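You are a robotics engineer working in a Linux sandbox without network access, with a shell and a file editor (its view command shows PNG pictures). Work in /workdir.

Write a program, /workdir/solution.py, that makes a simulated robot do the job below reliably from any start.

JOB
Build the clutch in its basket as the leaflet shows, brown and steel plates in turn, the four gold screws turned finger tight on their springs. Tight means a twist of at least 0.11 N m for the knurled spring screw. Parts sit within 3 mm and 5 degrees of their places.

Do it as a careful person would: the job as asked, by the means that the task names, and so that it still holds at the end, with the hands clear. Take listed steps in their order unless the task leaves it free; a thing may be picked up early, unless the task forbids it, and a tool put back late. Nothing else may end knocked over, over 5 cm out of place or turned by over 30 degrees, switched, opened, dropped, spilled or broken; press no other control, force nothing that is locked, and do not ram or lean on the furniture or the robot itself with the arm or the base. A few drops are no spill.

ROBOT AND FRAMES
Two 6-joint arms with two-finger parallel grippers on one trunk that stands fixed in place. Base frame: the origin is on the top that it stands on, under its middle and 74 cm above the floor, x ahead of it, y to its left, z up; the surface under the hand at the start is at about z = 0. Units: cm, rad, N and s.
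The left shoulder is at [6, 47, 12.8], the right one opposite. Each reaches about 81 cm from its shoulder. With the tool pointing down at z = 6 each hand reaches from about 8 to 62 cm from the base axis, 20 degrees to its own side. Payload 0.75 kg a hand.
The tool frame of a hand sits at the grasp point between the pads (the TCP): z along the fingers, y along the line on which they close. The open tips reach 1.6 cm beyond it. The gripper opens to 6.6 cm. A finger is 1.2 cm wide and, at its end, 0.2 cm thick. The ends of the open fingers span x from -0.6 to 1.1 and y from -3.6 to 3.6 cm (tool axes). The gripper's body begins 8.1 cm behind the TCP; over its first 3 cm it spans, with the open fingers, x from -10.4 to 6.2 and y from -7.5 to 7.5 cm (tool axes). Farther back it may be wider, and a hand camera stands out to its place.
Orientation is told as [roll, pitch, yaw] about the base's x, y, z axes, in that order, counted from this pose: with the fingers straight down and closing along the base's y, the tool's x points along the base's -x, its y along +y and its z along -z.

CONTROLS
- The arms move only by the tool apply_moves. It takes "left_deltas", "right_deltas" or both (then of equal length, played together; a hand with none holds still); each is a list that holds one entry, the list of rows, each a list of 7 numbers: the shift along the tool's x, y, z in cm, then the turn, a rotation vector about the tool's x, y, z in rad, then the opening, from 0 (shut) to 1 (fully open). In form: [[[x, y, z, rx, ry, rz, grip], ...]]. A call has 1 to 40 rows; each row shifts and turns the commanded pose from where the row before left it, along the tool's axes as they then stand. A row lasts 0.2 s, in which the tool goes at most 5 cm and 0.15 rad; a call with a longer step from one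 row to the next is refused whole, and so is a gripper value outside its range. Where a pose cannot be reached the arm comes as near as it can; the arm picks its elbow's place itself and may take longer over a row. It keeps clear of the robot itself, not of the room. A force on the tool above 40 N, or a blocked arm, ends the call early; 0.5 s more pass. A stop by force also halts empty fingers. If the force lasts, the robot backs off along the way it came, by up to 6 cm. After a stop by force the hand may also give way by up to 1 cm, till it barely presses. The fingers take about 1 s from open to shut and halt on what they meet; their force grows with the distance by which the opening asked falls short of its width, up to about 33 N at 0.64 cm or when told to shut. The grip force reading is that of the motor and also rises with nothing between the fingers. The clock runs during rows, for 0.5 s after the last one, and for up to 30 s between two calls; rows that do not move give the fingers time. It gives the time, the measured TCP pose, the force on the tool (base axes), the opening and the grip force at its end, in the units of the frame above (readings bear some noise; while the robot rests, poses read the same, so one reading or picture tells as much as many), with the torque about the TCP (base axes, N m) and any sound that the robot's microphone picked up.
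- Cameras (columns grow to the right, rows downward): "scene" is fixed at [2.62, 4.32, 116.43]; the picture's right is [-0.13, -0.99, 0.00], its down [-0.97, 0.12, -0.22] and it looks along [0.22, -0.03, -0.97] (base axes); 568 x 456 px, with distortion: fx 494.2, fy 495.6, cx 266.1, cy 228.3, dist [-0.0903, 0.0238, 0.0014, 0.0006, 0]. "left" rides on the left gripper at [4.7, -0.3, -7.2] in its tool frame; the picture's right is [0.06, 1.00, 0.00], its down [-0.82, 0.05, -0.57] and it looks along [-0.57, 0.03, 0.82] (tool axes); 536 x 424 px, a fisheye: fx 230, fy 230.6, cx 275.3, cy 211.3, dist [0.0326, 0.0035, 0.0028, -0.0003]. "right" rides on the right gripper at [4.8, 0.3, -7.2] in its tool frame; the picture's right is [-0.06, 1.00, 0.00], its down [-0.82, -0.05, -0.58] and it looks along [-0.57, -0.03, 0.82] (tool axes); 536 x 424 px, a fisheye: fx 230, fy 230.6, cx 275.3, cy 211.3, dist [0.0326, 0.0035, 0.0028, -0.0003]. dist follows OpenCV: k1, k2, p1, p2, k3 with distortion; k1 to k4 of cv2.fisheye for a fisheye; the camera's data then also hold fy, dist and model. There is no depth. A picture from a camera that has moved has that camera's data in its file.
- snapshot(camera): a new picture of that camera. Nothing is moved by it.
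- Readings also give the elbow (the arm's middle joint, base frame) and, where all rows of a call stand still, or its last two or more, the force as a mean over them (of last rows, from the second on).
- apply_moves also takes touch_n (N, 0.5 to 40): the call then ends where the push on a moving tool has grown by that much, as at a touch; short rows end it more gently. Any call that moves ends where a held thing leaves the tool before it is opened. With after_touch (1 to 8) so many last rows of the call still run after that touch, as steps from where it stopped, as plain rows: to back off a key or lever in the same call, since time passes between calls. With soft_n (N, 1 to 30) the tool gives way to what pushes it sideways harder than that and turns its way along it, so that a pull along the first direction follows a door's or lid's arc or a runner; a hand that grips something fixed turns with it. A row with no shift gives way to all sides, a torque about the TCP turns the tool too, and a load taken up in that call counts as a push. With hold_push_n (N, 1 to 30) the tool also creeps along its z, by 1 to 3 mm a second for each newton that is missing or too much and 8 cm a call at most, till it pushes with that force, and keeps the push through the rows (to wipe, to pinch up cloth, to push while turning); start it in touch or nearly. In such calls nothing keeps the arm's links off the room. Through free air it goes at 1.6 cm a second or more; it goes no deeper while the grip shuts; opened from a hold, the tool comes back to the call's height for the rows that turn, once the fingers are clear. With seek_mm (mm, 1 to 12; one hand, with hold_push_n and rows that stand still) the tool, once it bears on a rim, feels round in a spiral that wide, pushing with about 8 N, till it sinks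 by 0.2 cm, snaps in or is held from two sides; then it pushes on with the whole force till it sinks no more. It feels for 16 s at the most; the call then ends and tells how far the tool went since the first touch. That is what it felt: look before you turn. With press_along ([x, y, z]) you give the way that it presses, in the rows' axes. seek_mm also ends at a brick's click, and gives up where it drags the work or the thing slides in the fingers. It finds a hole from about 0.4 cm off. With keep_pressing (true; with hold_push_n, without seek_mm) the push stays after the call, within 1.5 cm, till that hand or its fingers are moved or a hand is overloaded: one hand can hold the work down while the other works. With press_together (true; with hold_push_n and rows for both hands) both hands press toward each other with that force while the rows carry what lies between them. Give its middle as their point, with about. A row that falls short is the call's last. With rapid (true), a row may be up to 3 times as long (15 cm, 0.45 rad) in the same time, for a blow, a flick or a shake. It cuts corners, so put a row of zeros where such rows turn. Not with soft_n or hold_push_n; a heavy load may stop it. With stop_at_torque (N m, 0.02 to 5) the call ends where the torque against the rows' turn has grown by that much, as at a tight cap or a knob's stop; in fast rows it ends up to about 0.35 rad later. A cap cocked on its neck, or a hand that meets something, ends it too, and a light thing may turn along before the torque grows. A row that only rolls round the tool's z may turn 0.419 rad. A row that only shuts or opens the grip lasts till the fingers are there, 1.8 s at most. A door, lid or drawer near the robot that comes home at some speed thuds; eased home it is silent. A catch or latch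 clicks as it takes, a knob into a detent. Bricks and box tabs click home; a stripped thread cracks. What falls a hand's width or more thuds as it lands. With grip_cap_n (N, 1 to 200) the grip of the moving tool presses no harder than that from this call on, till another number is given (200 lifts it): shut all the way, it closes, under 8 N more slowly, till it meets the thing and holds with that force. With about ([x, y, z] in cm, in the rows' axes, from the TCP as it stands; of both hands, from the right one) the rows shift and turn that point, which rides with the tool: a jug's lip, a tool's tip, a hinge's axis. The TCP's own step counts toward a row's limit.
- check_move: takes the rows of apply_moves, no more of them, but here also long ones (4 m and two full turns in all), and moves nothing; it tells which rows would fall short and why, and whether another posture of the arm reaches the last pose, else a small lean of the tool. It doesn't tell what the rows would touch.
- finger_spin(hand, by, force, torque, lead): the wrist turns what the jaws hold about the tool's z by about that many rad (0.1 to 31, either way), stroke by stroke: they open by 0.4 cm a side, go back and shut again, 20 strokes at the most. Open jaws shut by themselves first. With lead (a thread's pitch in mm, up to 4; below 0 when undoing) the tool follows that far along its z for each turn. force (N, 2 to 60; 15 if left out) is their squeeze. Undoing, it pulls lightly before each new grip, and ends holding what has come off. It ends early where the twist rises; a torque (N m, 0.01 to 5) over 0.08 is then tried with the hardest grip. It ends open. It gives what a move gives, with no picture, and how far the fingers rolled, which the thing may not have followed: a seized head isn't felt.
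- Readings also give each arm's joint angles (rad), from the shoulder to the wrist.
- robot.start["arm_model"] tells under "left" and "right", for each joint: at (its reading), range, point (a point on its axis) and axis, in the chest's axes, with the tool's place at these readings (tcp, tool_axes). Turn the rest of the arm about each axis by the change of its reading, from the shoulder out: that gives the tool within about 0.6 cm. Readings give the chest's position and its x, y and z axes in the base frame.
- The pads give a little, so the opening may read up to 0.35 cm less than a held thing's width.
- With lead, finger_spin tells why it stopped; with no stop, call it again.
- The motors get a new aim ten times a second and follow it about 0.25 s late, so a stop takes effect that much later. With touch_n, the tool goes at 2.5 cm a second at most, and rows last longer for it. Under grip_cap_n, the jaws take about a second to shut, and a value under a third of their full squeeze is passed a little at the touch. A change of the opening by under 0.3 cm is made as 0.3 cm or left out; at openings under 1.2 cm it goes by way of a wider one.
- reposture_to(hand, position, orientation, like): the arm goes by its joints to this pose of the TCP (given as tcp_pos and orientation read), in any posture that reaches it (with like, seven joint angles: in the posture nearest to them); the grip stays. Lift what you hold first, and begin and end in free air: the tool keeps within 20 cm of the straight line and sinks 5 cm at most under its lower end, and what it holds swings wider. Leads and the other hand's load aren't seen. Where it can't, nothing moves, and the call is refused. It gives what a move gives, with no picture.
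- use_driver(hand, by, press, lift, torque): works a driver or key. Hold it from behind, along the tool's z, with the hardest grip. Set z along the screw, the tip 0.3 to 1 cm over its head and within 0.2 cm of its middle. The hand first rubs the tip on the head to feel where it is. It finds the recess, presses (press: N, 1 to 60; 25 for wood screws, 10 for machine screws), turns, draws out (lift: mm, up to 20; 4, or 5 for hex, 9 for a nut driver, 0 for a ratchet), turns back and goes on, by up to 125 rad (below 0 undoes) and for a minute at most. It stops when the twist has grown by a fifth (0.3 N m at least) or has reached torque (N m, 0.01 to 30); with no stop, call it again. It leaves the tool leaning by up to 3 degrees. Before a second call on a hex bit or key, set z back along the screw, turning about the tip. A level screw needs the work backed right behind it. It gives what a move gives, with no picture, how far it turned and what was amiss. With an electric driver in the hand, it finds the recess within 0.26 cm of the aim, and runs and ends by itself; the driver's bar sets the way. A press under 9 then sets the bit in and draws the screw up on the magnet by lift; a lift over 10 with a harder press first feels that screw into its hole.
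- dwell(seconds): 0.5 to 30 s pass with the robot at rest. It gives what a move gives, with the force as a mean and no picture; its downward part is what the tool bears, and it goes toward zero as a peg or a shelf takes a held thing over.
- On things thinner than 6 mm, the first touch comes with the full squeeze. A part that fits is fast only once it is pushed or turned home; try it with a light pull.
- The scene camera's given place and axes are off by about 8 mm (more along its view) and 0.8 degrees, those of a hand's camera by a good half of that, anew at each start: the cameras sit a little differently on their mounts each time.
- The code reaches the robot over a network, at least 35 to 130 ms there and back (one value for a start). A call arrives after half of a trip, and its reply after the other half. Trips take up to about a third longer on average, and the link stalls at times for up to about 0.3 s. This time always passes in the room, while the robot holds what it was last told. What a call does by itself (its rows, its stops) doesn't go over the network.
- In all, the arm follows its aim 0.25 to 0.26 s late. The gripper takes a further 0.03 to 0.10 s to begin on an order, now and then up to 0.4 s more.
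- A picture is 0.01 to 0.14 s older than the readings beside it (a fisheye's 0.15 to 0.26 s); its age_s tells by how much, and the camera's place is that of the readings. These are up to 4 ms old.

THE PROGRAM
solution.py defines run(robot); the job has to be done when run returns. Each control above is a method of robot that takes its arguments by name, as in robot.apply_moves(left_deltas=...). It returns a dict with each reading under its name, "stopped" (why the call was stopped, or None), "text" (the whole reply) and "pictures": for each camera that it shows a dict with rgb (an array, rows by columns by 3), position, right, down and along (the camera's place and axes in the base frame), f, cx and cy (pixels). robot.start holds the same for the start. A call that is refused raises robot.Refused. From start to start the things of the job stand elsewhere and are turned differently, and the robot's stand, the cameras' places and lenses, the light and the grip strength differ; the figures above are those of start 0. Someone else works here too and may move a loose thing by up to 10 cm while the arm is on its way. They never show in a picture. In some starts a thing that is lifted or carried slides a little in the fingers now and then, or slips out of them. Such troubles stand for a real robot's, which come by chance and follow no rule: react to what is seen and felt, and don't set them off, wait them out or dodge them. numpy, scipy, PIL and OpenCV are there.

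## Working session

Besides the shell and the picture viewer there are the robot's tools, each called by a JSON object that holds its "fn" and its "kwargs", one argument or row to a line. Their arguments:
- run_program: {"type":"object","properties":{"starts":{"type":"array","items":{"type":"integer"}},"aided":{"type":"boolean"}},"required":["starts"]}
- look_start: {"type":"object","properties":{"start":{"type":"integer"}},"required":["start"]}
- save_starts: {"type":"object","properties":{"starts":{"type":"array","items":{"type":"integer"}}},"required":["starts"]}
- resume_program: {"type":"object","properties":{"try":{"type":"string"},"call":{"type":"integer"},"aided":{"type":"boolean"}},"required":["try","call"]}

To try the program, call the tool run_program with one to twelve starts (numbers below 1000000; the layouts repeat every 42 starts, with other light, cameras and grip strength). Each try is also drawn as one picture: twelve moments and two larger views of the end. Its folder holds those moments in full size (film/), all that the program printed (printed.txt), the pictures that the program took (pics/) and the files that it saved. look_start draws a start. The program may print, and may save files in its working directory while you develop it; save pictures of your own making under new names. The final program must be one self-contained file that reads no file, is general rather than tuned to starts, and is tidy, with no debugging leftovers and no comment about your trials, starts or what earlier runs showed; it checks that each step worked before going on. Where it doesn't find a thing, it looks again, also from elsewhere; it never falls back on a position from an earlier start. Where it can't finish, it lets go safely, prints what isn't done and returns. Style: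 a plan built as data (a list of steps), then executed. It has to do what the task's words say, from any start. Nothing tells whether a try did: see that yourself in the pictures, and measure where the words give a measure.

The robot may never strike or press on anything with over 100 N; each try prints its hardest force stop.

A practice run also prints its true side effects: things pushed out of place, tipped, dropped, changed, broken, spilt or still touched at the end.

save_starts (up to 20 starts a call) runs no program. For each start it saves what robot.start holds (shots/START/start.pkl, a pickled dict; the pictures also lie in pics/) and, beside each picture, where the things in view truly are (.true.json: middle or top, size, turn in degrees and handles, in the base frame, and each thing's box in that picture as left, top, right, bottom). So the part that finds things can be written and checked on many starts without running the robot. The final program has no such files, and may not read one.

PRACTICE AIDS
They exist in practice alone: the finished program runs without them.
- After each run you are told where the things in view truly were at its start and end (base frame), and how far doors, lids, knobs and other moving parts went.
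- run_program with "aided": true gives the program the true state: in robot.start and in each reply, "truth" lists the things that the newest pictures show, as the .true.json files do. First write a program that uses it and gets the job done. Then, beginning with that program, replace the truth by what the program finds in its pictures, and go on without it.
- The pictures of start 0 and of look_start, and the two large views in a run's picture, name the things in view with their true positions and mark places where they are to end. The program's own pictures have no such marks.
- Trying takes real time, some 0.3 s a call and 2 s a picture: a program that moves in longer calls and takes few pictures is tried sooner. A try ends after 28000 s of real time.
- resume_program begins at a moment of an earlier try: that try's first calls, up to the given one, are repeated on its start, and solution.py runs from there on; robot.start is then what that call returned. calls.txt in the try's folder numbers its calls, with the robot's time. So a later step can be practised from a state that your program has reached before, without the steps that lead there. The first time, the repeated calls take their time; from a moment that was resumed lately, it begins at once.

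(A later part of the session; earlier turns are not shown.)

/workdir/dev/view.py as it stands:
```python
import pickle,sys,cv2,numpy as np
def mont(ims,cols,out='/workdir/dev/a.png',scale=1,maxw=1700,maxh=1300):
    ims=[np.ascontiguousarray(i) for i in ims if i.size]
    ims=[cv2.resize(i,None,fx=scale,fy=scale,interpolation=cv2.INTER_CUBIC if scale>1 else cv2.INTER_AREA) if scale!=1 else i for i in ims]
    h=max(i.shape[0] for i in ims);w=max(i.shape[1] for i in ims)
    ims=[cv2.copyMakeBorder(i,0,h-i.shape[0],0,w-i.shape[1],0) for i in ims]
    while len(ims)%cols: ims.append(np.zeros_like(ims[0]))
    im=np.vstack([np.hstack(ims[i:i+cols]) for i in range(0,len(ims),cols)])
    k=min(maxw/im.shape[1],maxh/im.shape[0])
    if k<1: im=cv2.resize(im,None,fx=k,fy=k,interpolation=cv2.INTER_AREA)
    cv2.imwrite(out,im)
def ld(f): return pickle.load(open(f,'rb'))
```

```bash
cd /workdir; cat src/30_arm.py
```

```text
# ---------------------------------------------------------------- the arms

JOINTS = [0, 1, 3, 4, 5, 6]
LEVERS = np.array([50, 50, 45, 20, 22, 11])
SMOOTH_JOINTS, WRIST_JOINTS = [1, 3, 4, 5], [3, 4]
SAG = np.array([0, 0.0115, 0.0135, 0.031, 0.007, 0])
FRICTION, LOADED_FRICTION = np.array([0.0046, 0.001, 0.001, 0.0023, 0.0027, 0.0043]), np.array([0, 0.0074, 0.0068, 0, 0, 0])
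MOST_TRIM = 0.009


def angle_about(axis, a, b):
    return np.arctan2(axis @ cross(a, b), a @ b - (a @ axis) * (b @ axis))


class Linkage:
    """An arm's ideal geometry: waist, shoulder, elbow and a ball wrist."""

    def __init__(self, model, chest):
        self.rest = np.array(model["at"])[JOINTS]
        self.limits = np.array(model["range"])[JOINTS]
        self.points = carry(chest, np.array(model["point"])[JOINTS])
        self.axes = unit(np.array(model["axis"])[JOINTS]) @ chest[:3, :3].T
        self.rest_tool = chest @ frame(squared_up(np.array(model["tool_axes"], float).T), model["tcp"])
        self.roll_sense = np.sign(self.axes[5] @ self.rest_tool[:3, 2])

    def links(self, angles):
        moved = [np.eye(4)]
        for point, axis, angle in zip(self.points, self.axes, angles - self.rest):
            turn = rot(axis * angle)
            moved.append(moved[-1] @ frame(turn, point - turn @ point))
        return moved[1:]

    def tool(self, angles):
        return self.links(angles)[-1] @ self.rest_tool

    def forearm(self, angles):
        return carry(self.links(angles)[2], np.linspace(self.points[2], self.points[4], 6))

    def lags(self, angles):
        """By how much each joint trails its aim: from the weight beyond it, and from its friction."""
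        links = self.links(angles)
        places = np.array([carry(link, point) for link, point in zip(links, self.points)])
        axes = np.array([link[:3, :3] @ axis for link, axis in zip(links, self.axes)])
        masses = (places[2], 0.3 * (np.arange(6) < 2)), (places[4], 0.5 * (np.arange(6) < 3)), ((links[-1] @ self.rest_tool)[:3, 3], 0.4)
        moments = sum(mass * np.cross(axes, place - places)[:, 2] for place, mass in masses) / 30
        return SAG * moments, FRICTION + LOADED_FRICTION * np.abs(moments)

    def solve(self, pose):
        """Joint angles for a tool pose, elbow up and wrist bent down; None beyond the reach."""
        waist, lift, bend, twist, pitch, roll = self.axes
        shoulder, elbow, wrist = self.points[[1, 2, 4]]
        motion = pose @ inverse(self.rest_tool)
        goal, upper, fore = carry(motion, wrist) - shoulder, elbow - shoulder, wrist - elbow
        cosine = (goal @ goal - upper @ upper - fore @ fore) / (2 * np.sqrt((upper @ upper) * (fore @ fore)))
        if abs(cosine) > 1:
            return None
        first = angle_about(waist, wrist - shoulder, goal)
        third = np.arccos(cosine) - angle_about(bend, upper, fore)
        second = angle_about(lift, upper + rot(bend * third) @ fore, rot(-waist * first) @ goal)
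        left = (rot(waist * first) @ rot(lift * second) @ rot(bend * third)).T @ motion[:3, :3]
        fifth = np.arccos(np.clip(-twist @ left @ roll, -1, 1)) - np.arccos(-twist @ roll)
        fifth *= np.sign(angle_about(pitch, -twist, roll))
        fourth = angle_about(twist, rot(pitch * fifth) @ roll, left @ roll)
        sixth = angle_about(roll, pitch, (rot(twist * fourth) @ rot(pitch * fifth)).T @ left @ pitch)
        return wrapped(self.rest + np.array([first, second, third, fourth, fifth, sixth]))


class Arm:
    """One arm: where its hand truly is, and how to bring it somewhere in spite of the joints' friction."""
    ERROR_SIZES = np.r_[0.03, 0.012, 0.012, 0.06, 0.05, 0.06, 2.0, 2.0, 0.3, 0.008, 0.008, 0.008, 0.06, 0.06, 0.08, 0.004, 0.004, 0.004]

    def __init__(self, robot, side):
        self.robot, self.side = robot, side
        start = robot.start
        chest = frame(squared_up(np.array(start["chest axes"], float).T), start["chest position"])
        self.linkage = Linkage(start["arm_model"][side], chest)
        self.set_errors(np.zeros(18))
        self.note(start)
        self.aim, self.trim, self.anchored = self.angles, np.zeros(6), False
        self.grip = 1.0
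        self.white = np.ones(3)
        self.load = self.held = self.grasped = None
        self.attempts = 0
        self.mount = camera_mount(start["pictures"][side], self.linkage.tool(self.angles), self.opening)

    def set_errors(self, errors):
        """Offsets of the joints' readings, of the arm's foot and of the fingers."""
        self.errors = errors
        foot = frame(at=self.linkage.points[0])
        self.foot = foot @ nudge(errors[6:12]) @ inverse(foot)
        self.hand = nudge(errors[12:])

    def reading(self, name):
        return np.array(self.reply[f"{self.side}_{name}"], float)

    def note(self, reply):
        """Take in a reply; the tool's pose tells the joint angles more finely than their own readings."""
        self.reply = reply
        coarse = self.reading("joint angles")[JOINTS]
        fine = self.linkage.solve(frame(Rotation.from_euler("xyz", self.reading("orientation")).as_matrix() @ DOWN, self.reading("tcp_pos")))
        self.angles = fine if fine is not None and np.abs(fine - coarse).max() < 0.03 else coarse
        self.opening = float(self.reading("grip_width"))

    def tool_at(self, angles):
        return self.foot @ self.linkage.tool(angles + self.errors[:6]) @ self.hand

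    @property
    def tool(self):
        return self.tool_at(self.angles)

    @property
    def shoulder(self):
        return carry(self.foot, self.linkage.points[1])

    def bearing(self, point):
        return np.arctan2(*(point[:2] - self.shoulder[:2])[::-1])

    def range_to(self, point):
        return np.hypot(*(point[:2] - self.shoulder[:2]))

    def hull(self, angles):
        """Forearm, hand and load as balls."""
        hand = fingers(max(self.opening, self.grip * FULL_OPENING), ROUGH_FINGER) + HAND_BODY
        if self.load:
            hand += self.load.shape.hull.moved(self.held)
        return hand.moved(self.tool_at(angles)) + Balls.at(self.linkage.forearm(angles), 4.5).moved(self.foot)

    def solve(self, pose):
        """The joints' readings at a true tool pose, or None where the arm cannot work well."""
        angles = self.linkage.solve(inverse(self.foot) @ pose @ inverse(self.hand))
        if angles is None:
            return None
        angles = wrapped(angles - self.errors[:6])
        low, high = self.linkage.limits.T
        fits = np.all((angles > low + 0.06) & (angles < high - 0.06)) and angles[2] > 0.4 and angles[4] > 0.25
        return angles if fits else None

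    def strain(self, pose):
        """How awkward a tool pose is for the arm; infinite where it is out of reach."""
        angles = self.solve(pose)
        if angles is None:
            return np.inf
        _, lift, bend, twist, pitch, roll = angles
        near_ends = [0.9 - bend, bend - 2.4, 0.7 - pitch, pitch - 1.95, abs(roll) - 2.6, abs(twist) - 2.5, -1.4 - lift]
        return 12 * np.sum(np.maximum(near_ends, 0) ** 2) + 0.25 * twist ** 2 + 0.04 * roll ** 2

    def view_from(self, picture):
        view = View(picture, self.tool @ self.mount, self.white)
        view.angles = self.angles
        mask_hand(view, self.tool, self.opening)
        return view

    def look(self):
        return self.view_from(self.robot.snapshot(camera=self.side)["pictures"][self.side])

    def look_pose(self, target, azimuth, slant, distance, aside=0.0):
        """The tool pose that has a point in the free part of the picture."""
        axes = hand_axes(azimuth, slant)
        return frame(axes, target - axes @ (self.mount[:3, 3] + distance * unit(np.array([-0.12, aside, 1]))))

    def send(self, rows, **options):
        self.note(self.robot.apply_moves(**{self.side + "_deltas": [[[*map(float, row), self.grip] for row in rows]]}, **options))
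        self.anchored &= not self.reply["stopped"]
        return self.reply["stopped"]

    def anchor(self):
        """Name the commanded pose outright where it is not known; rows only ever add to it."""
        if self.anchored:
            return
        self.aim, self.trim = self.angles + self.linkage.lags(self.angles)[0], np.zeros(6)
        pose = self.linkage.tool(self.aim)
        orientation = Rotation.from_matrix(pose[:3, :3] @ DOWN).as_euler("xyz")
        try:
            self.note(self.robot.reposture_to(hand=self.side, position=pose[:3, 3].tolist(), orientation=orientation.tolist(),
                                              like=np.insert(self.aim, 2, 0).tolist()))
            self.anchored = not self.reply["stopped"]
        except self.robot.Refused:
            pass

    def play(self, aims, pause=2, **options):
        """Command a series of joint angles, one row each."""
        poses = [self.linkage.tool(angles) for angles in (self.aim, *aims)]
        rows = [difference(a, b) for a, b in zip(poses, poses[1:])] + [np.zeros(6)] * pause
        for first in range(0, len(rows), 40):
            stopped = self.send(rows[first:first + 40], **options)
            if stopped:
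                raise Stopped(f"the {self.side} arm was stopped: {stopped}")
        self.aim = aims[-1]

    def follow(self, path, pace=4.0):
        """Go through joint postures, leading each joint by its sag and its friction; pace is in cm a row."""
        self.anchor()
        aims, last = [self.aim], self.angles
        for angles in path:
            sag, friction = self.linkage.lags(angles)
            lead = friction * np.sign(angles - last) * (np.abs(angles - last) > 0.0006)
            taken_up = last + self.linkage.lags(last)[0] + self.trim + lead
            if np.abs(taken_up - aims[-1]).max() > 0.004 and np.abs(angles - last).max() > 0.02:
                aims += self.spaced(aims[-1], taken_up, 4.0)
            aims += self.spaced(aims[-1], angles + sag + self.trim + lead, pace)
            began, last = last, angles
        self.play(aims[1:])
        lag = self.aim - self.angles - sag
        if np.abs(lag).max() > 0.08:
            self.anchored = False
            raise Stopped(f"the {self.side} arm fell short of its aim")
        moved = (self.angles - began) * np.sign(lead) > 0.002
        trim = np.where(moved, 0.6 * self.trim + 0.4 * (lag - lead), np.clip(self.trim, lag - friction, lag + friction))
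        self.trim = np.clip(trim, -MOST_TRIM, MOST_TRIM)

    def relax(self):
        """Aim at where the arm is, so that it pushes on nothing."""
        self.trim = np.zeros(6)
        self.follow([self.angles])

    def spaced(self, a, b, pace):
        rough = [self.linkage.tool(a + (b - a) * share) for share in np.linspace(0, 1, 7)]
        steps = np.array([difference(p, q) for p, q in zip(rough, rough[1:])])
        longest = max(np.linalg.norm(steps[:, :3], axis=1).max() / pace, np.linalg.norm(steps[:, 3:], axis=1).max() / min(0.13, 0.06 * pace))
        count = max(1, int(np.ceil(6 * longest)))
        return [a + (b - a) * (k + 1) / count for k in range(count)]

    def line_to(self, pose):
        """Postures along the straight way to a pose, or None where a part of it is out of reach."""
        start = self.tool
        step = difference(start, pose)
        count = int(np.ceil(max(np.linalg.norm(step[:3]) / 1.5, np.linalg.norm(step[3:]) / 0.12, 1e-3)))
        path = [self.solve(blend(start, pose, (k + 1) / count)) for k in range(count)]
        if any(angles is None for angles in path) or np.abs(np.diff([self.angles, *path], axis=0)).max() > 0.8:
            return None
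        return path

    @staticmethod
    def adjusted(angles, joints, misses):
        """A posture in which some joints are turned so that misses(angles) become least."""
        angles = angles.copy()
        for _ in range(3):
            miss = misses(angles)
            slopes = np.stack([(misses(angles + step) - miss) / 1e-5 for step in 1e-5 * np.eye(6)[joints]], 1)
            angles[joints] -= np.linalg.solve(slopes.T @ slopes + np.eye(len(joints)), slopes.T @ miss)
        return angles

    def creep_to(self, pose, point):
        """A short way by shoulder and wrist alone, which is truer; None where it would tilt the tool too much."""
        axis = self.held[:3, 2] if self.load and self.load.shape.folds else Z

        def misses(angles):
            tool = self.tool_at(angles)
            return np.r_[carry(tool, point) - carry(pose, point), 5 * difference(pose, tool)[3:] @ axis]

        angles = self.adjusted(self.angles, SMOOTH_JOINTS, misses)
        tilt = np.linalg.norm(difference(pose, self.tool_at(angles))[3:])
        return [angles] if tilt < 0.028 and np.linalg.norm(misses(angles)) < 0.02 else None

    def miss(self, pose, points=TIP, height=0.5):
        """How far points of the tool are from their places in a pose; height is what their height counts."""
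        off = np.atleast_2d(carry(self.tool, points) - carry(pose, points))
        tilt = np.linalg.norm(difference(pose, self.tool)[3:])
        return np.hypot(np.hypot(off[:, 0], off[:, 1]).max(), height * off[:, 2].mean()) + 5 * max(0.0, tilt - 0.032)

    def move(self, pose, within=0.3, tries=3, pace=2.0, points=TIP, height=0.5):
        """Go straight to a pose and correct until the readings show it; tells whether they do."""
        for attempt in range(tries):
            if self.miss(pose, points, height) <= within:
                return True
            path = (self.miss(pose, points, 1) < 1.2 and self.creep_to(pose, np.atleast_2d(points).mean(0))) or self.line_to(pose)
            if path is None:
                raise Trouble(f"the {self.side} arm cannot reach a pose")
            self.follow(path, pace if attempt == 0 else 0.5)
        return self.miss(pose, points, height) <= within

    def press(self, force, **options):
        """Feel downward until the hand pushes with a force, then ease off."""
        self.send([np.zeros(6)] * 4, hold_push_n=force, press_along=(-self.tool[2, :3]).tolist(), **options)
        self.anchored = False
        self.anchor()

    def wind(self, by):
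        """Roll the hand by its wrist alone, about the middle of the finger tips; gives the torque that remains against it."""
        self.anchor()
        place, axis = carry(self.tool, TIP), self.linkage.tool(self.angles)[:3, 2]
        rolled = self.angles + np.outer(np.linspace(0, by, 2 + int(abs(by) / 0.41))[1:], self.linkage.roll_sense * np.eye(6)[5])
        postures = [self.adjusted(start, WRIST_JOINTS, lambda angles: (carry(self.tool_at(angles), TIP) - place)[:2]) for start in rolled]
        self.trim = np.zeros(6)
        self.play([angles + self.linkage.lags(angles)[0] for angles in postures], pause=0, rapid=True)
        return -np.sign(by) * self.reading("torque") @ axis

    def set_opening(self, width, **options):
        self.grip = float(np.clip(width / FULL_OPENING, 0, 1))
        self.send([np.zeros(6)], **options)

    def shut(self, squeeze):
        self.set_opening(0, grip_cap_n=squeeze)
        self.send([np.zeros(6)] * 2)

    def let_go(self, by):
        self.relax()
        self.set_opening(self.opening + by)
        self.load = self.held = self.grasped = None
        self.send([np.zeros(6)] * 2)
```

```bash
cd /workdir; cat src/70_skills.py
```

```text
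# ---------------------------------------------------------------- handling the parts

class Handler(Planner):
    """Takes parts up, passes them on and lays them down."""

    def spot(self, arm, thing, doubt):
        """Bring a thing's pose up to date from the hand that is about to take it."""
        view = arm.look()
        fit = refit(view, thing, self.world.besides(thing), frame(at=thing.core), doubt, (12, 8, 5, 3, 2, 1.5))
        if fit.support + 2 * shadow_score([view], thing.shape, fit.pose) < 1.2:
            raise Trouble(f"the {thing.shape.name} is not where it was")
        thing.pose = fit.pose

    def grasp(self, thing, take):
        arm, part = take.arm, thing.shape
        goal = shift(0, 0, 0.15 * take.grip.on_table) @ thing.pose @ take.pose
        arm.move(backed(goal, 0.8), 0.15, 2, 1.2)
        arm.move(goal, 0.1, 4, 0.6, height=1)
        if take.grip.on_table:
            arm.press(3)
        arm.shut(part.squeeze)
        if arm.opening < 0.15 or abs(arm.opening + 0.15 - take.grip.width) > 0.5:
            arm.set_opening(take.opening)
            raise Trouble(f"the fingers missed the {part.name}")
        held = inverse(arm.tool) @ thing.pose
        arm.load, arm.attempts = thing, 0
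        arm.held = arm.grasped = shift(0, -carry(held @ take.pose, PAD)[1], 0) @ held

    def check_hold(self, arm, view):
        """Measure how the part sits in the fingers, where it may have slid or swung."""
        part = arm.load.shape
        if arm.opening < 0.15:
            raise Trouble(f"the {part.name} slipped out of the fingers")
        fit = fit_held(view, part, arm.grasped, 1, 1)
        if fit.support < part.clear_support:
            fit = max(fit, fit_held(view, part, arm.grasped, 4, 8), key=lambda other: other.support - 0.06 * (other is not fit))
        if fit.support < 0.4:
            raise Trouble(f"the {part.name} is not to be seen in the fingers")
        arm.held = inverse(arm.tool) @ fit.pose
        if np.abs(carry(arm.held, part.hull.centres) - carry(arm.grasped, part.hull.centres)).max() > 0.18:
            arm.grasped = arm.held

    def pick(self, thing, take):
        arm = take.arm
        self.use(arm)
        arm.set_opening(take.opening)
        self.travel(arm, backed(thing.pose @ take.pose, APPROACH))
        self.spot(arm, thing, [0.4, 0.4, 0.12, 0.02, 0.02, 0.05])
        self.grasp(thing, take)
        self.world.loose.remove(thing)
        self.rise(arm, 4)
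        self.check_hold(arm, arm.look())

    def hand_over(self, giver, pose, take):
        thing, taker = giver.load, take.arm
        self.travel(giver, pose @ inverse(giver.held))
        self.check_hold(giver, giver.look())
        thing.pose = giver.tool @ giver.held
        taker.set_opening(take.opening)
        self.travel(taker, backed(thing.pose @ take.pose, 6))
        for back, doubt in ((3, 0.4), (1, 0.2)):
            taker.move(backed(thing.pose @ take.pose, back), 0.2, 2)
            self.spot(taker, thing, [doubt] * 3 + [0.02] * 3)
        self.grasp(thing, take)
        giver.let_go(1.6)
        giver.move(backed(giver.tool, 6), 1, 1, 1.5)
        self.use(taker)
        self.check_hold(taker, taker.look())

    def put_down(self, arm, pose):
        thing = arm.load
        self.use(arm)
        self.travel(arm, backed(pose @ inverse(arm.held), APPROACH))
        self.check_hold(arm, arm.look())
        for height in (0.9, 0.1):
            arm.move(shift(0, 0, height) @ pose @ inverse(arm.held), 0.1, 3, 0.8, height=1)
        thing.pose = pose
        arm.let_go(1.4)
        self.world.loose.append(thing)
        arm.move(backed(arm.tool, APPROACH), 1, 1, 1.2)

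    def riders(self, thing):
        """The small parts that would be knocked if a plate were lifted."""
        sweep = lattice([0], [0], np.arange(0.5, 4, 0.2)).reshape(-1, 1, 3)
        return [other for other in self.world.loose if isinstance(thing.shape, Plate) and isinstance(other.shape, SmallPart)
                and thing.distance(other.rims - sweep).min() < 0.12]


class Fitter(Handler):
    """Puts the parts into the clutch."""

    def __init__(self, robot, parts):
        super().__init__(robot, parts)
        self.unchecked, self.lost = None, []

    def sight_clutch(self, view, *more):
        """The clutch's pose as this camera has it."""
        fit = fit_edges([view], outline_of(CLUTCH, [*self.world.built, *more]), self.world.clutch.pose, [0.3] * 3 + [0.01] * 3, (6, 4, 2, 1.5))
        if fit.support < 0.5:
            raise Trouble("the clutch does not show clearly")
        return fit.pose

    def sight_load(self, arm):
        view = arm.look()
        self.check_hold(arm, view)
        return self.sight_clutch(view, Thing(arm.load.shape, arm.tool @ arm.held))

    def lower(self, arm, step, turn):
        """Line the held part up over its guide and lower it; tells whether it has gone in."""
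        def go(z, within, tries):
            return arm.move(clutch @ step.at(z) @ turn @ inverse(arm.held), within, tries, 0.5, carry(arm.held, step.part.leads), 0.4)

        for _ in range(7):
            clutch = self.sight_load(arm)
            if go(step.entry + HOVER, step.play, 0):
                break
            go(step.entry + HOVER, 0.8 * step.play, 6)
        cost, way = self.placing(arm, step, inverse(arm.held), arm.opening, [turn])
        if way is None:
            raise Trouble(f"the {step.part.name} sits badly in the fingers")
        release = way[1]
        if not go(max(release, step.entry - 0.45), 0.14, 2) and release < step.entry - 0.45 or step.part is SCREW:
            arm.press(6, seek_mm=3)
        if (inverse(clutch) @ arm.tool @ arm.held)[2, 3] > step.entry - 0.2 > release + 0.2:
            return False
        if (inverse(clutch) @ arm.tool @ arm.held)[2, 3] > release + 0.2 and step.part is not SCREW:
            go(release, 0.15, 2)
        off = difference(self.sight_load(arm) @ step.at(release) @ turn, arm.tool @ arm.held)
        return np.hypot(*off[:2]) < 0.22 and off[2] < step.slack and np.hypot(*off[3:5]) < 0.12

    def settled(self, view, step, turn):
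        """Where the part has come to rest on its way to the seat, in the clutch's frame; None if it is not there."""
        clutch = self.sight_clutch(view, Thing(step.part, self.world.clutch.pose @ step.at(step.seat[2]) @ turn))
        others = [Thing(CLUTCH, clutch)] + [Thing(thing.shape, clutch @ inverse(self.world.clutch.pose) @ thing.pose) for thing in self.world.built]
        fits = [refit(view, thing, others, frame(at=thing.core), [0.08, 0.08, 0.3, 0.04, 0.04, 0.03], (5, 3, 2, 1.5))
                for thing in (Thing(step.part, clutch @ step.at(z) @ turn) for z in np.arange(step.seat[2], step.entry + 0.4, 0.4))]
        best = max(fits, key=lambda fit: fit.support + 0.08 * (fit is fits[0]))
        return inverse(clutch) @ best.pose if best.support > 0.45 else None

    def insert(self, arm, step, turn):
        self.use(arm)
        self.travel(arm, self.world.clutch.pose @ step.at(step.over) @ turn @ inverse(arm.held))
        for _ in range(3):
            if self.lower(arm, step, turn):
                break
            arm.relax()
            self.rise(arm, step.entry + 1.2 - (arm.tool @ arm.held)[2, 3])
        else:
            raise Trouble(f"the {step.part.name} does not go in")
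        self.unchecked = arm, arm.load, turn
        arm.let_go(LET_GO)
        self.rise(arm, 5)

    def confirm(self, step):
        """See that the part which was let go has come to rest in its seat."""
        (arm, thing, turn), world = self.unchecked, self.world
        thing.pose = seat = world.clutch.pose @ step.at(step.seat[2]) @ turn

        def is_home(rest):
            return rest is not None and rest[2, 3] < step.seat[2] + 0.3 and np.sin(lean(rest)) < 0.09

        arm.set_opening(FULL_OPENING)
        rests = [self.settled(arm.look(), step, turn)]
        if not is_home(rests[0]):
            rests += [self.settled(view, step, turn) for view in self.close_views(thing, arm)]
        self.unchecked = None
        if sum(map(is_home, rests)) > len(rests) / 2:
            return world.built.append(thing)
        seen = [rest for rest in rests if rest is not None]
        if not seen:
            self.lost.append((step.part, carry(seat, step.part.core)))
            raise Trouble(f"the {step.part.name} is not in its place")
        thing.pose = world.clutch.pose @ seen[-1]
        world.loose.append(thing)
        raise Trouble(f"the {step.part.name} has not gone home")

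    def stroke(self, arm, pose):
        """Take the screw's head, turn it, let go and turn back; gives the wrist's torque in both ways."""
        for _ in range(3):
            arm.move(pose, 0.13, 5, 0.7, height=0.7)
            arm.set_opening(0, grip_cap_n=SCREW.squeeze)
            if abs(arm.opening + 0.15 - 2 * SCREW.head.radius) < 0.17:
                break
            arm.set_opening(AROUND_HEAD)
            pose = shift(0, 0, 0.15) @ pose
        else:
            raise Trouble("the fingers miss the screw's head")
        try:
            forth = arm.wind(STROKE)
        finally:
            arm.set_opening(AROUND_HEAD)
        return forth, arm.wind(-STROKE)

    def tighten(self, step):
        """Run a screw down its thread, and go on turning till the fingers slip on it against the twist that is asked."""
        world = self.world
        screw = min((thing for thing in world.built if thing.shape is SCREW), key=lambda thing: apart(thing.pose, world.clutch.pose @ step.at(0)))

        def over_head(clutch, azimuth, tips):
            axes = turn_onto(Z, clutch[:3, 2]) @ hand_axes(azimuth)
            return frame(axes, carry(clutch @ step.at(screw.pose[2, 3]), tips * Z)) @ frame(at=-TIP)

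        arm = min(self.arms, key=lambda arm: arm.strain(over_head(world.clutch.pose, arm.bearing(screw.core), 2.6)) + self.noise())
        azimuth = arm.bearing(screw.core)
        azimuth += arm.linkage.roll_sense * arm.solve(over_head(world.clutch.pose, azimuth, 0))[5] + STROKE / 2
        self.use(arm)
        arm.set_opening(AROUND_HEAD)
        self.travel(arm, over_head(world.clutch.pose, azimuth, 2.6))
        clutch = self.sight_clutch(arm.look())
        arm.move(over_head(clutch, azimuth, 1.9), 0.15, 4, 0.7)
        seated, frictions = [], []
        while len(seated) < 7:
            torque, friction = self.stroke(arm, over_head(clutch, azimuth, 0.45))
            frictions.append(friction)
            screw.pose[2, 3] = max(step.tight, screw.pose[2, 3] - THREAD * STROKE / (2 * np.pi))
            seated += [torque] * int(screw.pose[2, 3] <= step.tight)
            twist = np.mean(seated[-3:]) - np.median(frictions) if len(seated) > 2 else 0.0
            if twist > step.twist:
                break
        self.rise(arm, 4)
        if max(twist, np.mean(seated) - np.median(frictions)) < step.twist / 2:
            raise Trouble("the screw does not get tight")
```

```bash
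cd /workdir; cat src/80_building.py src/90_plan.py
```

```text
# ---------------------------------------------------------------- working through the steps

class Builder(Fitter):
    MOST_SETBACKS = 8

    def __init__(self, robot, parts):
        super().__init__(robot, parts)
        self.failures = Counter()

    def fetch(self, step):
        """Pick up a part for the step, or else a part that is in its way."""
        world = self.world
        if not any(thing.shape is step.part for thing in world.loose):
            self.search(step.part)
        things = [thing for thing in world.loose if thing.shape is step.part]
        if not things:
            raise Trouble(f"no {step.part.name} is to be seen")
        thing = min(things, key=lambda thing: apart(thing.pose, world.clutch.pose) + 30 * len(self.riders(thing)) + 15 * self.failures[thing])
        if not self.examine(thing):
            return
        for rider in self.riders(thing):
            if not self.examine(rider):
                return
            if rider in self.riders(thing) and not self.failures[rider]:
                take = self.taking(rider, lambda arm, grip: 0.0 if any(True for _ in self.layings(arm, rider.shape, grip.pose, grip.width)) else np.inf)[1]
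                if take:
                    self.failures[rider] += 1
                    return self.pick(rider, take)
        self.failures[thing] += 1
        take = self.route(step, thing)[2]
        if take is None:
            raise Trouble(f"the {step.part.name} cannot be gripped where it lies")
        self.pick(thing, take)

    def pass_on(self, arm, step):
        """Bring the part in a hand one stage nearer to its seat."""
        part, grip_pose = arm.load.shape, inverse(arm.held)
        if part is step.part:
            cost, way = self.placing(arm, step, grip_pose, arm.opening)
            if cost < 10 + 4 * self.failures[arm.load] and arm.attempts < 2:
                arm.attempts += 1
                return self.insert(arm, step, way[0])
            if isinstance(part, SmallPart) and grip_pose[2, 2] > -0.5:
                way = self.meeting(arm, grip_pose, arm.opening, self.final_grips(self.other(arm), step))[1]
                if way:
                    return self.hand_over(arm, *way)
            pose = self.laying(arm, step, grip_pose, arm.opening)
            if pose is not None:
                return self.put_down(arm, pose)
        self.put_aside(arm)

    def put_aside(self, arm):
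        pose = next(self.layings(arm, arm.load.shape, inverse(arm.held), arm.opening), None)
        if pose is None:
            raise Trouble(f"there is no place for the {arm.load.shape.name}")
        self.put_down(arm, pose)

    def advance(self, step):
        """Do the next thing that the step needs; tells whether it is done."""
        if isinstance(step, Tighten):
            self.tighten(step)
            return True
        if self.unchecked:
            self.confirm(step)
            return True
        laden = [arm for arm in self.arms if arm.load]
        if laden:
            self.pass_on(laden[0], step)
        else:
            self.fetch(step)
        return False

    def recover(self):
        """Get the hands into free air, and find again what they have lost."""
        for arm in self.arms:
            arm.relax()
            if arm.load and arm.opening < 0.15:
                self.lost.append((arm.load.shape, carry(arm.tool, TIP)))
                arm.let_go(2)
            if self.room_at(arm, [arm.angles])[0] < 1.5:
                self.rise(arm, 4)
        while self.lost:
            self.search_near(*self.lost.pop())

    def carry_out(self, step):
        self.setbacks, troubled = 0, False
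        for _ in range(40):
            try:
                if troubled:
                    troubled = False
                    self.recover()
                if self.advance(step):
                    return
            except (Trouble, self.robot.Refused) as trouble:
                self.setbacks, troubled = self.setbacks + 1, True
                print(f"{step.name}: {trouble}")
                if self.setbacks > self.MOST_SETBACKS:
                    break
        raise Trouble(f"gave up on {step.name}")

    def clear_hands(self):
        for arm in self.arms:
            for action in (self.put_aside if arm.load else None, self.park):
                try:
                    if action:
                        action(arm)
                except (Trouble, self.robot.Refused) as trouble:
                    print(f"clearing the {arm.side} hand: {trouble}")
# ---------------------------------------------------------------- the plan

RING_RELEASES = (6.5, 6.9, 7.2)
PLAN = [
    Insert("first brown plate", BROWN, (0, 0, 4.7), BASKET_TOP, RING_RELEASES, 0.1),
    Insert("first steel plate", STEEL, (0, 0, 5.0), BASKET_TOP, RING_RELEASES, 0.1),
    Insert("second brown plate", BROWN, (0, 0, 5.2), BASKET_TOP, RING_RELEASES, 0.1),
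    Insert("second steel plate", STEEL, (0, 0, 5.5), BASKET_TOP, RING_RELEASES, 0.1),
    Insert("third brown plate", BROWN, (0, 0, 5.7), BASKET_TOP, RING_RELEASES, 0.1),
    Insert("lifter", LIFTER, (0, 0, 4.6), SHAFT_TOP, (4.9, 5.2), 0.06),
    Insert("pressure plate", PRESSURE_PLATE, (0, 0, 6.0), POST_TOP, (6.3, 7.0, 7.6), 0.07),
    *(Insert(f"spring {k}", SPRING, (*post, 6.85), POST_TOP, (7.3, 7.8), 0.07) for k, post in enumerate(POSTS, 1)),
    *(step for k, post in enumerate(POSTS, 1) for step in (
        Insert(f"screw {k}", SCREW, (*post, 9.88), POST_TOP + 1.1, (9.88,), 0.06, 0.5, 0.18),
        Tighten(f"tightening screw {k}", post, 9.28, 0.12)))]


def run(robot):
    builder = Builder(robot, [step.part for step in PLAN if isinstance(step, Insert)])
    to_do = list(PLAN)
    try:
        builder.look_over()
        while to_do:
            builder.carry_out(to_do[0])
            to_do.pop(0)
    except (Trouble, robot.Refused) as trouble:
        print(f"Stopped: {trouble}. Not done: {', '.join(step.name for step in to_do)}.")
    builder.clear_hands()
```

```bash
cd /workdir; cat dev/xl.py dev/xexp.py dev/xbase.py dev/build.py; cat dev/lib.py; ls runs/027_start35 | head -60
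```

```text
# ---- dev logging hooks
import os,traceback,copy
LOG=open('log.txt','w',buffering=1);META=[];CUR={}
def log(*a): print(f'[{len(REC.log)+CUR.get("off",0)} v{len(META)-1}]',*a,file=LOG)
def hook(cls,name,after=None,before=None):
    f=getattr(cls,name)
    def g(s,*a,**k):
        pre=before(s,*a,**k) if before else None
        r=f(s,*a,**k)
        if after: after(s,r,pre,*a,**k)
        return r
    setattr(cls,name,g)
def s6(d): return '('+' '.join(f'{x:.1f}' for x in d[:3]*10)+' mm|'+' '.join(f'{x:.1f}' for x in np.degrees(d[3:]))+')'
def TW():
    B=CUR['B'];c=B.world.clutch.pose;c=c@yawed(wrapped(heading(c),np.pi/2)-heading(c))
    if 'O' not in CUR:
        import json;s=int(os.getcwd().split('start')[-1].split('/')[0].split('_')[0])%42;T={}
        for cam in['scene','left','right']:
            for t in json.load(open(f'/workdir/shots/{s}/pics/000_{cam}.true.json'))['things']: T[t['name'],tuple(t['centre'])]=t
        br=[t['centre'] for t in T.values() if 'brown' in t['name']];CUR['O']=shift(-min(t[0] for t in br)-4.5,19-min(t[1] for t in br),0)
    return c@CUR['O']
def vs_truth(part,pose):
    T=truths(part) if REC.truth else []
    if not T: return ''
    m=HEIGHT[part]/2*Z;W=TW();t=min(T,key=lambda t:np.linalg.norm(carry(W,t['centre'])-carry(pose,m)))
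    return f"truth err {np.round((carry(pose,m)-carry(W,t['centre']))*10,1)} tilt {t['tilt']}/{np.degrees(lean(pose)):.0f} yaw {t['yaw']:.0f}"
def _view(s,v,pre,pic):
    B=CUR.get('B')
    META.append(dict(call=len(REC.log)-1,side=s.side,pose=v.pose,tool=v.tool,angles=v.angles,white=s.white,opening=s.opening,held=s.held,load=s.load and s.load.shape.name,truth=REC.truth,
        things=B and [(getattr(t.shape,'name',type(t.shape).__name__),t.pose.copy(),t in B.world.built) for t in B.world.things]));v.index=len(META)-1
hook(Arm,'view_from',_view)
FITS=[]
_fe=fit_edges
def fit_edges(*a,**k):
    f=_fe(*a,**k);FITS.append(f);del FITS[:-40];return f
_rf=refit
RF=[]
def refit(view,thing,*a):
    f=_rf(view,thing,*a);RF.append(f);META[view.index].setdefault('fits',[]).append((thing.shape.name,thing.pose,f.pose,f.support));return f
_lo=locate
def locate(views,part,guess,others,doubt=1.5,finely=True):
    r=_lo(views,part,guess,others,doubt,finely)
    if finely: log('locate',part.name,np.round(carry(r[0],part.core),1),'score %.2f'%r[1],vs_truth(part,r[0]));META[-1]['located']=(part.name,r[0])
    return r
def clr(*a,**k): RF.clear()
def sups(): return (' '.join(f'{f.support:.2f}' for f in RF) if len(RF)<9 else f'[{len(RF)}] max {max(f.support for f in RF):.2f}')+f' n{RF[0].count}'
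hook(Lookout,'note_parts',lambda s,r,p,*a:log('loose',[(t.shape.name[:6],*np.round(t.core,1).tolist()) for t in s.world.loose],'fixtures',[type(t.shape).__name__ for t in s.world.fixtures[3:]]))
hook(Handler,'spot',lambda s,r,p,arm,t,d:log('spot',s6(difference(p,t.pose)),sups(),vs_truth(t.shape,t.pose)),lambda s,arm,t,d:(clr(),t.pose)[1])
hook(Handler,'grasp',lambda s,r,p,t,k:log('grasp',k.arm.side,'w',k.arm.opening,'of',round(k.grip.width,2),'miss',s6(difference(t.pose@k.pose,k.arm.tool))))
hook(Handler,'check_hold',lambda s,r,p,arm,v:log('hold',s6(difference(inverse(p)@frame(at=PAD),inverse(arm.held)@frame(at=PAD))),'w',arm.opening,sups(),vs_truth(arm.load.shape,arm.tool@arm.held)),lambda s,arm,v:(clr(),arm.held)[1])
hook(Handler,'pick',None,lambda s,t,k:log('PICK',t.shape.name,k.arm.side,np.round(t.core,1),'slope %.2f'%slope(t.pose@k.pose),'upper',k.grip.upper,'table',k.grip.on_table,'open',round(k.opening,1)))
hook(Handler,'hand_over',None,lambda s,g,p,k:log('HAND OVER at',np.round(p[:3,3]),'axis',np.round(p[:3,2],1)))
hook(Handler,'put_down',None,lambda s,a,p:log('PUT DOWN at',np.round(p[:3,3],1),'lean %.2f'%lean(p)))
def _sc(s,r,p,v,*m):
    META[v.index]['clutch']=r;CUR['c']=r;a=[a for a in s.arms if a.load]
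    log(' clutch',s6(difference(s.world.clutch.pose,r)),'%.2f n%d'%(FITS[-1].support,FITS[-1].count),*(['part at',s6(difference(r@CUR['step'].at(0)@CUR['turn'],a[0].tool@a[0].held))] if a else []))
hook(Fitter,'sight_clutch',_sc)
hook(Fitter,'insert',None,lambda s,a,st,turn:(CUR.update(turn=turn),log('INSERT',a.side,'slope %.2f'%slope(st.at(0)@turn@inverse(a.held)))))
hook(Fitter,'lower',lambda s,r,*a:log('lowered',r))
hook(Fitter,'settled',lambda s,r,p,v,st,turn:log('settled',r is not None and s6(difference(st.at(st.seat[2])@turn,r)),sups(),r is not None and vs_truth(st.part,s.world.clutch.pose@r)),clr)
hook(Arm,'press',lambda s,r,p,*a,**k:log('press',s6(difference(p,s.tool)),REC.log[-2][2]['stopped'] and REC.log[-2][2]['stopped'][28:70]),lambda s,*a,**k:s.tool)
def _yaw(arm):
    S=[t for t in truths(SCREW) if t['centre'][2]>8] if REC.truth else []
    return min(S,key=lambda t:np.linalg.norm(carry(TW(),t['centre'])-carry(arm.tool,TIP)))['yaw'] if S else 0
hook(Fitter,'stroke',lambda s,r,p,arm,pose:log('stroke',np.round(r,2),'turned',int((p-_yaw(arm))%360),'gf',REC.log[-3][2][arm.side+'_gripper_force'],'w',REC.log[-3][2][arm.side+'_grip_width'],'off',np.round((carry(arm.tool,TIP)-carry(pose,TIP))*10,1),arm.reply.get('sound') or ''),lambda s,arm,*a:_yaw(arm))
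hook(Arm,'anchor',lambda s,r,p:p[0] or (s.anchored and np.abs(carry(s.tool,TIP)-p[1]).max()<.15) or log('anchor',s.side,s.anchored,'moved',np.round((carry(s.tool,TIP)-p[1])*10,1)),lambda s:(s.anchored,carry(s.tool,TIP)))
def _mv(s,r,p,pose,within=.3,tries=3,*a,**k):
    if tries>1: MOVES.append((within,tries,len(REC.log)-p,r))
MOVES=[]
hook(Arm,'move',_mv,lambda *a,**k:len(REC.log))
hook(Planner,'route',lambda s,r,p,*a:log('route',round(r[0],1),r[1] and r[1].__name__))
def _co(s,step):
    CUR['step']=step;n=len(REC.log)+CUR.get('off',0);log('=====',step.name,'t',REC.t,'cpu',round(_time.process_time()))
    save_state(f'state{PLAN.index(step):02d}_{n}.pkl',s)
hook(Builder,'carry_out',None,_co)
_T=Trouble.__init__
def _ti(s,m): _T(s,m);log('TROUBLE',m,'in',[f.name for f in traceback.extract_stack()[-6:-1]],sups() if RF else '')
Trouble.__init__=_ti
_bi=Builder.__init__
def _b(s,*a): _bi(s,*a);CUR['B']=s
Builder.__init__=_b
_run0=run
def run(robot):
    try:
        if RESUME:
            f,last=RESUME;f=__import__('glob').glob(f'/workdir/runs/{f}*')[0];B=CUR['B']=load_state(f,robot);k=int(f.split('state')[1][:2]);CUR['off']=int(f.split('_')[-1][:-4])
            for a in B.arms: a.note(robot.start)
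            try:
                for step in PLAN[k:last]: B.carry_out(step)
            except Trouble as t: print('STOP',t)
            B.clear_hands()
        else: _run0(robot)
    finally:
        pickle.dump(META,open('meta.pkl','wb'));log('END t',REC.t,'moves',len(MOVES),'calls/move %.2f'%np.mean([m[2] for m in MOVES]),'missed',sum(not m[3] for m in MOVES));print('t',REC.t,'MB',__import__('resource').getrusage(0).ru_maxrss//1024)
RESUME=None
KIND={'brown':BROWN,'steel':STEEL,'press':PRESSURE_PLATE,'clutc':LIFTER,'green':SPRING,'knurl':SCREW}
HEIGHT={BROWN:.3,STEEL:.2,PRESSURE_PLATE:2.6,LIFTER:3.4,SPRING:2.4,SCREW:.25}
def truths(kind,T=None): return [t for t in (T or REC.truth) if KIND.get(t['name'][:5]) is kind]
def tpose(t,W):
    k=KIND[t['name'][:5]];c=np.array(t['centre'],float)
    R=rot(np.radians(t['yaw'])*Z)@rot(np.radians(t['tilt'])*X)
    return W@frame(R,c)@shift(0,0,-HEIGHT[k]/2)
def six(d): return f"{d[:3]*10} mm {np.degrees(d[3:])} deg"
import pickle
VIEWS={}
def keep(name,v): VIEWS[name]=v; return v
def dump():
    pickle.dump({k:dict(v.__dict__,rgb=v.rgb.astype(np.float16),clear=v.clear>0,layers={}) for k,v in VIEWS.items()},open('views.pkl','wb'))
def truth_to_world(robot,clutch):
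    br=[t['centre'] for t in robot.start['truth'] if 'brown' in t['name']]
    return clutch@shift(-min(t[0] for t in br)-4.5,19-min(t[1] for t in br),0)
class _P(pickle.Pickler):
    def persistent_id(s,o):
        if type(o).__name__ in('Recorder','Replay','Fake'): return ('robot',)
        if isinstance(o,type) and globals().get(o.__name__) is o and o.__module__==Arm.__module__: return ('g',o.__name__)
        if isinstance(o,Shape):
            for k,v in globals().items():
                if v is o: return ('g',k)
def save_state(name,obj):
    with open(name,'wb') as f: _P(f).dump(obj)
def load_state(name,robot):
    class U(pickle.Unpickler):
        def persistent_load(s,p): return robot if p[0]=='robot' else globals()[p[1]]
    return U(open(name,'rb')).load()
import sys,glob
parts=[open(f).read().strip('\n') for f in sorted(glob.glob('/workdir/src/*.py'))]
args=sys.argv[1:]
if args!=['final']:
    parts+=[open(f'/workdir/dev/{a}.py').read() for a in args]+[open('/workdir/dev/rec.py').read()]
open('/workdir/solution.py','w').write('\n\n\n'.join(parts)+'\n')
compile(open('/workdir/solution.py').read(),'solution','exec')
import glob,pickle,sys,json,time
sys.path.insert(0,'/workdir/dev')
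from view import mont,ld
for _f in sorted(glob.glob('/workdir/src/*.py')): exec(compile(open(_f).read(),_f,'exec'),globals())
np.set_printoptions(precision=3,suppress=True,linewidth=160)
def read_tool(r,h): return frame(Rotation.from_euler('xyz',r[h+'_orientation']).as_matrix()@np.diag([-1.,1,-1]),r[h+'_tcp_pos'])
def read_cam(p): return frame(squared_up(np.array([p['right'],p['down'],p['along']]).T),p['position'])
def overlay(v,pts,sc=3,pad=12,gam=.8,cols=((0,255,0),(255,0,255),(0,255,255),(255,255,0))):
    im=cv2.resize((255*np.clip(v.rgb[:,:,::-1]/255.,0,1)**gam).astype(np.uint8),None,fx=sc,fy=sc,interpolation=cv2.INTER_CUBIC)
    if not isinstance(pts,list): pts=[pts]
    al=[]
    for k,P in enumerate(pts):
        if not len(P): continue
        uv=v.project(P);al.append(uv)
        for p in (uv+.5)*sc-.5: cv2.circle(im,tuple(np.round(p).astype(int)),1,cols[k%len(cols)],-1)
    if pad is None or not al: return im[::-1,::-1]
    uv=np.vstack(al);a=np.maximum((uv.min(0)-pad)*sc,0).astype(int);b=((uv.max(0)+pad)*sc).astype(int)
    return im[a[1]:b[1],a[0]:b[0]][::-1,::-1]
def unpack(r):
    if isinstance(r,str): return r
    r=dict(r)
    if r.get('pictures'): r['pictures']={k:{**p,'rgb':cv2.imdecode(p['rgb'],-1)} for k,p in r['pictures'].items()}
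    return r
class EndOfReplay(BaseException): pass
class Replay:
    class Refused(Exception): pass
    def __init__(s,d,stop=None):
        d=sorted(glob.glob(f'/workdir/runs/{d}*'))[0] if '/' not in d else d
        st,s.log=ld(d+'/rec.pkl'); s.start=unpack(st); s.i=0; s.stop=stop; s.truth=s.start.get('truth'); s.t=0; s.dir=d
    def __getattr__(s,name):
        def call(**kw):
            if s.i>=len(s.log) or s.i==s.stop: raise EndOfReplay()
            n,k,r=s.log[s.i]
            if n!=name or (k.keys()!=kw.keys()) or k.get('camera')!=kw.get('camera'): raise EndOfReplay(f'diverged at {s.i}: {n} vs {name}')
            s.i+=1
            if isinstance(r,str): raise s.Refused(r)
            s.t=r.get('t',s.t)
            if r.get('truth'): s.truth=r['truth']
            return unpack(r)
        return call
def bgr(v,gam=.8): return (255*np.clip(v.rgb[::-1,::-1,::-1]/255.,0,1)**gam).astype(np.uint8)
def load_views(d):
    out={}
    for k,x in ld(sorted(glob.glob(f'/workdir/runs/{d}*'))[0]+'/views.pkl').items():
        v=View.__new__(View);v.__dict__.update(x);v.layers={};v.rgb=v.rgb.astype(np.float32);v.clear=v.field=v.clear.astype(np.float32);v.opening=0;out[k]=v
    return out
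def ortho(v,x0,x1,y0,y1,z,res=.05,gam=.8):
    g=np.stack(np.meshgrid(np.arange(x1,x0,-res),np.arange(y1,y0,-res),[z],indexing='ij'),-1)[:,:,0]
    im=v.sample(v.rgb,v.project(g),cv2.INTER_CUBIC);return (255*np.clip(im[:,:,::-1]/255.,0,1)**gam).astype(np.uint8)
exec(open('/workdir/dev/xbase.py').read());exec(open('/workdir/dev/xexp.py').read())
NAMED={p.name:p for p in PARTS};NAMED.update(Clutch=CLUTCH,Rest=REST,Rack=RACK,Leaflet=LEAFLET)
class Run:
    def __init__(s,d):
        s.dir=sorted(glob.glob(f'/workdir/runs/{d}*'))[0];s.meta=ld(s.dir+'/meta.pkl');s.start,s.log=ld(s.dir+'/rec.pkl')
        from truth import things
        s.s=int(s.dir.split('start')[1].split('_')[0])%42;br=[t['centre'] for t in things(s.s) if 'brown' in t['name']]
        c=[p for n,p,_ in s.meta[-1]['things'] if n=='Clutch'][0];s.clutch=c;c=c@yawed(wrapped(heading(c),np.pi/2)-heading(c));s.W=c@shift(-min(t[0] for t in br)-4.5,19-min(t[1] for t in br),0)
    def view(s,i):
        m=s.meta[i];r=s.log[m['call']][2] if m['call']>=0 and s.log[m['call']][0]=='snapshot' else s.start
        v=View(unpack(r)['pictures'][m['side']],m['pose'],m['white']);v.tool,v.angles=m['tool'],m['angles'];mask_hand(v,v.tool,m['opening']);v.m=m;v.index=i;return v
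    def things(s,i,built=None): return [Thing(NAMED[n],p) for n,p,b in s.meta[i]['things'] if n in NAMED and built in(None,b)]
    def truth(s,i,part,near):
        T=truths(part,s.meta[i]['truth']);t=min(T,key=lambda t:np.linalg.norm(carry(s.W,t['centre'])-near));return carry(s.W,t['centre']),t
def pts(v,part,pose,others=()): return np.vstack([carry(pose,e.points) for e,_ in outline_of(part,others)(v,pose)])
def crop(v,centre,P,half=45,sc=4,gam=.7,mask=False):
    im=overlay(v,P,sc,None,gam)[::-1,::-1]
    if mask: im=im.copy();im[...,2][cv2.resize(v.clear,None,fx=sc,fy=sc)<.5]+=40
    c=(v.project(centre)*sc).astype(int);h=half*sc
    im=cv2.copyMakeBorder(np.ascontiguousarray(im),h,h,h,h,0);return im[c[1]:c[1]+2*h,c[0]:c[0]+2*h][::-1,::-1]
calls.txt
film
film.png
log.txt
meta.pkl
pics
printed.txt
rec.pkl
solution.py
state00_82.pkl
state01_114.pkl
state02_152.pkl
state03_184.pkl
state04_227.pkl
state05_255.pkl
state06_298.pkl
state07_332.pkl
state08_369.pkl
state09_433.pkl
state10_462.pkl
state11_491.pkl
state12_546.pkl
state13_641.pkl
state14_697.pkl
state15_769.pkl
state16_829.pkl
state17_920.pkl
state18_990.pkl
```

```bash
cd /workdir; for s in 6 19 29 30 35 10; do echo "== $s"; grep -n -i -E "stroke|tighten|trouble|: the " runs/027_start$s/log.txt | cut -c1-150 | head -5; wc -l runs/027_start$s/log.txt; done; cat dev/t8.py
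```

```text
== 6
204:[466 v136] TROUBLE the spring is not where it was in ['fetch', 'g', 'pick', 'g', 'spot'] 0.09 n54
278:[636 v177] ===== tightening screw 1 t 1071.6 cpu 62
280:[647 v178] stroke [0.1  0.12] turned 294 gf 26.1 w 1.45 off [ 1.8 -2.1  2. ] 
281:[652 v178] stroke [0.09 0.11] turned 298 gf 26.1 w 1.45 off [ 1.4  0.9 -2.5] 
282:[658 v178] stroke [0.11 0.05] turned 299 gf 26.5 w 1.45 off [ 1.3 -0.7  0.7] 
448 runs/027_start6/log.txt
== 19
49:[166 v63] TROUBLE the brown plate sits badly in the fingers in ['pass_on', 'g', 'insert', 'g', 'lower'] [9] max 0.78 n95
66:[209 v71] TROUBLE the left arm fell short of its aim in ['insert', 'rise', 'g', 'move', 'follow'] [9] max 0.72 n98
153:[391 v115] TROUBLE the pressure plate is not where it was in ['fetch', 'g', 'pick', 'g', 'spot'] 0.07 n184
283:[670 v182] ===== tightening screw 1 t 1181.0 cpu 90
285:[681 v183] stroke [0.12 0.11] turned 284 gf 28.8 w 1.44 off [4.4 6.4 4.8] 
417 runs/027_start19/log.txt
== 29
243:[554 v155] ===== tightening screw 1 t 995.4 cpu 59
245:[566 v156] stroke [0.12 0.13] turned 297 gf 32.4 w 1.42 off [-0.7  2.5  2.1] 
246:[571 v156] stroke [0.09 0.09] turned 299 gf 33.2 w 1.42 off [-0.5  1.  -1.5] 
247:[575 v156] stroke [0.12 0.11] turned 298 gf 32.7 w 1.42 off [-1.4  1.4 -1.6] 
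248:[580 v156] stroke [0.13 0.12] turned 300 gf 32.7 w 1.42 off [-0.6 -0.4 -0.4] 
400 runs/027_start29/log.txt
== 30
280:[686 v174] ===== tightening screw 1 t 1208.5 cpu 69
282:[697 v175] stroke [0.15 0.14] turned 298 gf 27.2 w 1.44 off [0.  0.3 0.7] 
283:[701 v175] stroke [0.12 0.12] turned 299 gf 27.4 w 1.44 off [ 0.4 -0.8  2.9] 
284:[712 v175] stroke [0.11 0.13] turned 296 gf 27.2 w 1.43 off [ 0.5 -0.6  3. ] 
285:[717 v175] stroke [0.16 0.11] turned 300 gf 27.0 w 1.44 off [ 0.6 -0.4 -0.7] 
460 runs/027_start30/log.txt
== 35
244:[546 v155] ===== tightening screw 1 t 969.9 cpu 85
246:[566 v156] stroke [0.15 0.1 ] turned 295 gf 32.8 w 1.43 off [ 4.7 -4.4  2.3] 
247:[573 v156] stroke [0.09 0.06] turned 298 gf 32.9 w 1.43 off [ 2.2 -0.8  0.1] 
248:[579 v156] stroke [0.11 0.1 ] turned 300 gf 33.0 w 1.43 off [ 2.5 -2.4  3.4] 
249:[585 v156] stroke [0.09 0.09] turned 299 gf 33.6 w 1.43 off [ 2.6 -3.2  1.2] 
394 runs/027_start35/log.txt
== 10
265:[629 v165] ===== tightening screw 1 t 1016.8 cpu 63
267:[638 v166] stroke [0.15 0.1 ] turned 296 gf 26.6 w 1.43 off [ 0.6 -0.8 -1.3] 
268:[642 v166] stroke [0.17 0.12] turned 298 gf 26.8 w 1.43 off [ 0.6 -0.3 -0.8] 
269:[646 v166] stroke [0.08 0.09] turned 299 gf 27.4 w 1.43 off [-0.  -0.4 -0.1] 
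270:[650 v166] stroke [0.14 0.08] turned 300 gf 27.2 w 1.43 off [ 0.7 -1.1  0.2] 
409 runs/027_start10/log.txt
from lib import *
d,a,b=sys.argv[1],int(sys.argv[2]),int(sys.argv[3])
R=Run(d);line=''
for i in range(a,b):
    n,k,r=R.log[i]
    if n!='apply_moves': continue
    side='left' if 'left_deltas' in k else 'right';rows=np.array(k[side+'_deltas'][0])
    T=read_tool(r,side);S=[t for t in r.get('truth',[]) if t['name'].startswith('knurl') and t['centre'][2]>8]
    s=min(S,key=lambda t:np.linalg.norm(np.array(t['centre'])-T[:3,3])) if S else None
    tq=-np.array(r[side+'_torque'])@T[:3,2]
    if len(rows)==1 and abs(rows[0,:6]).sum()==0 and 'grip_cap_n' not in k and rows[0,6]==0: line+=f' {tq:.2f}';continue
    print(line);line=f"{i} n{len(rows)} roll {rows[:,5].sum():.2f} w {r[side+'_grip_width']} gf {r[side+'_gripper_force']} yaw {s and s['yaw']} z {s and s['centre'][2]} {r['stopped'] or ''} tq {tq:.2f}"
print(line)
```

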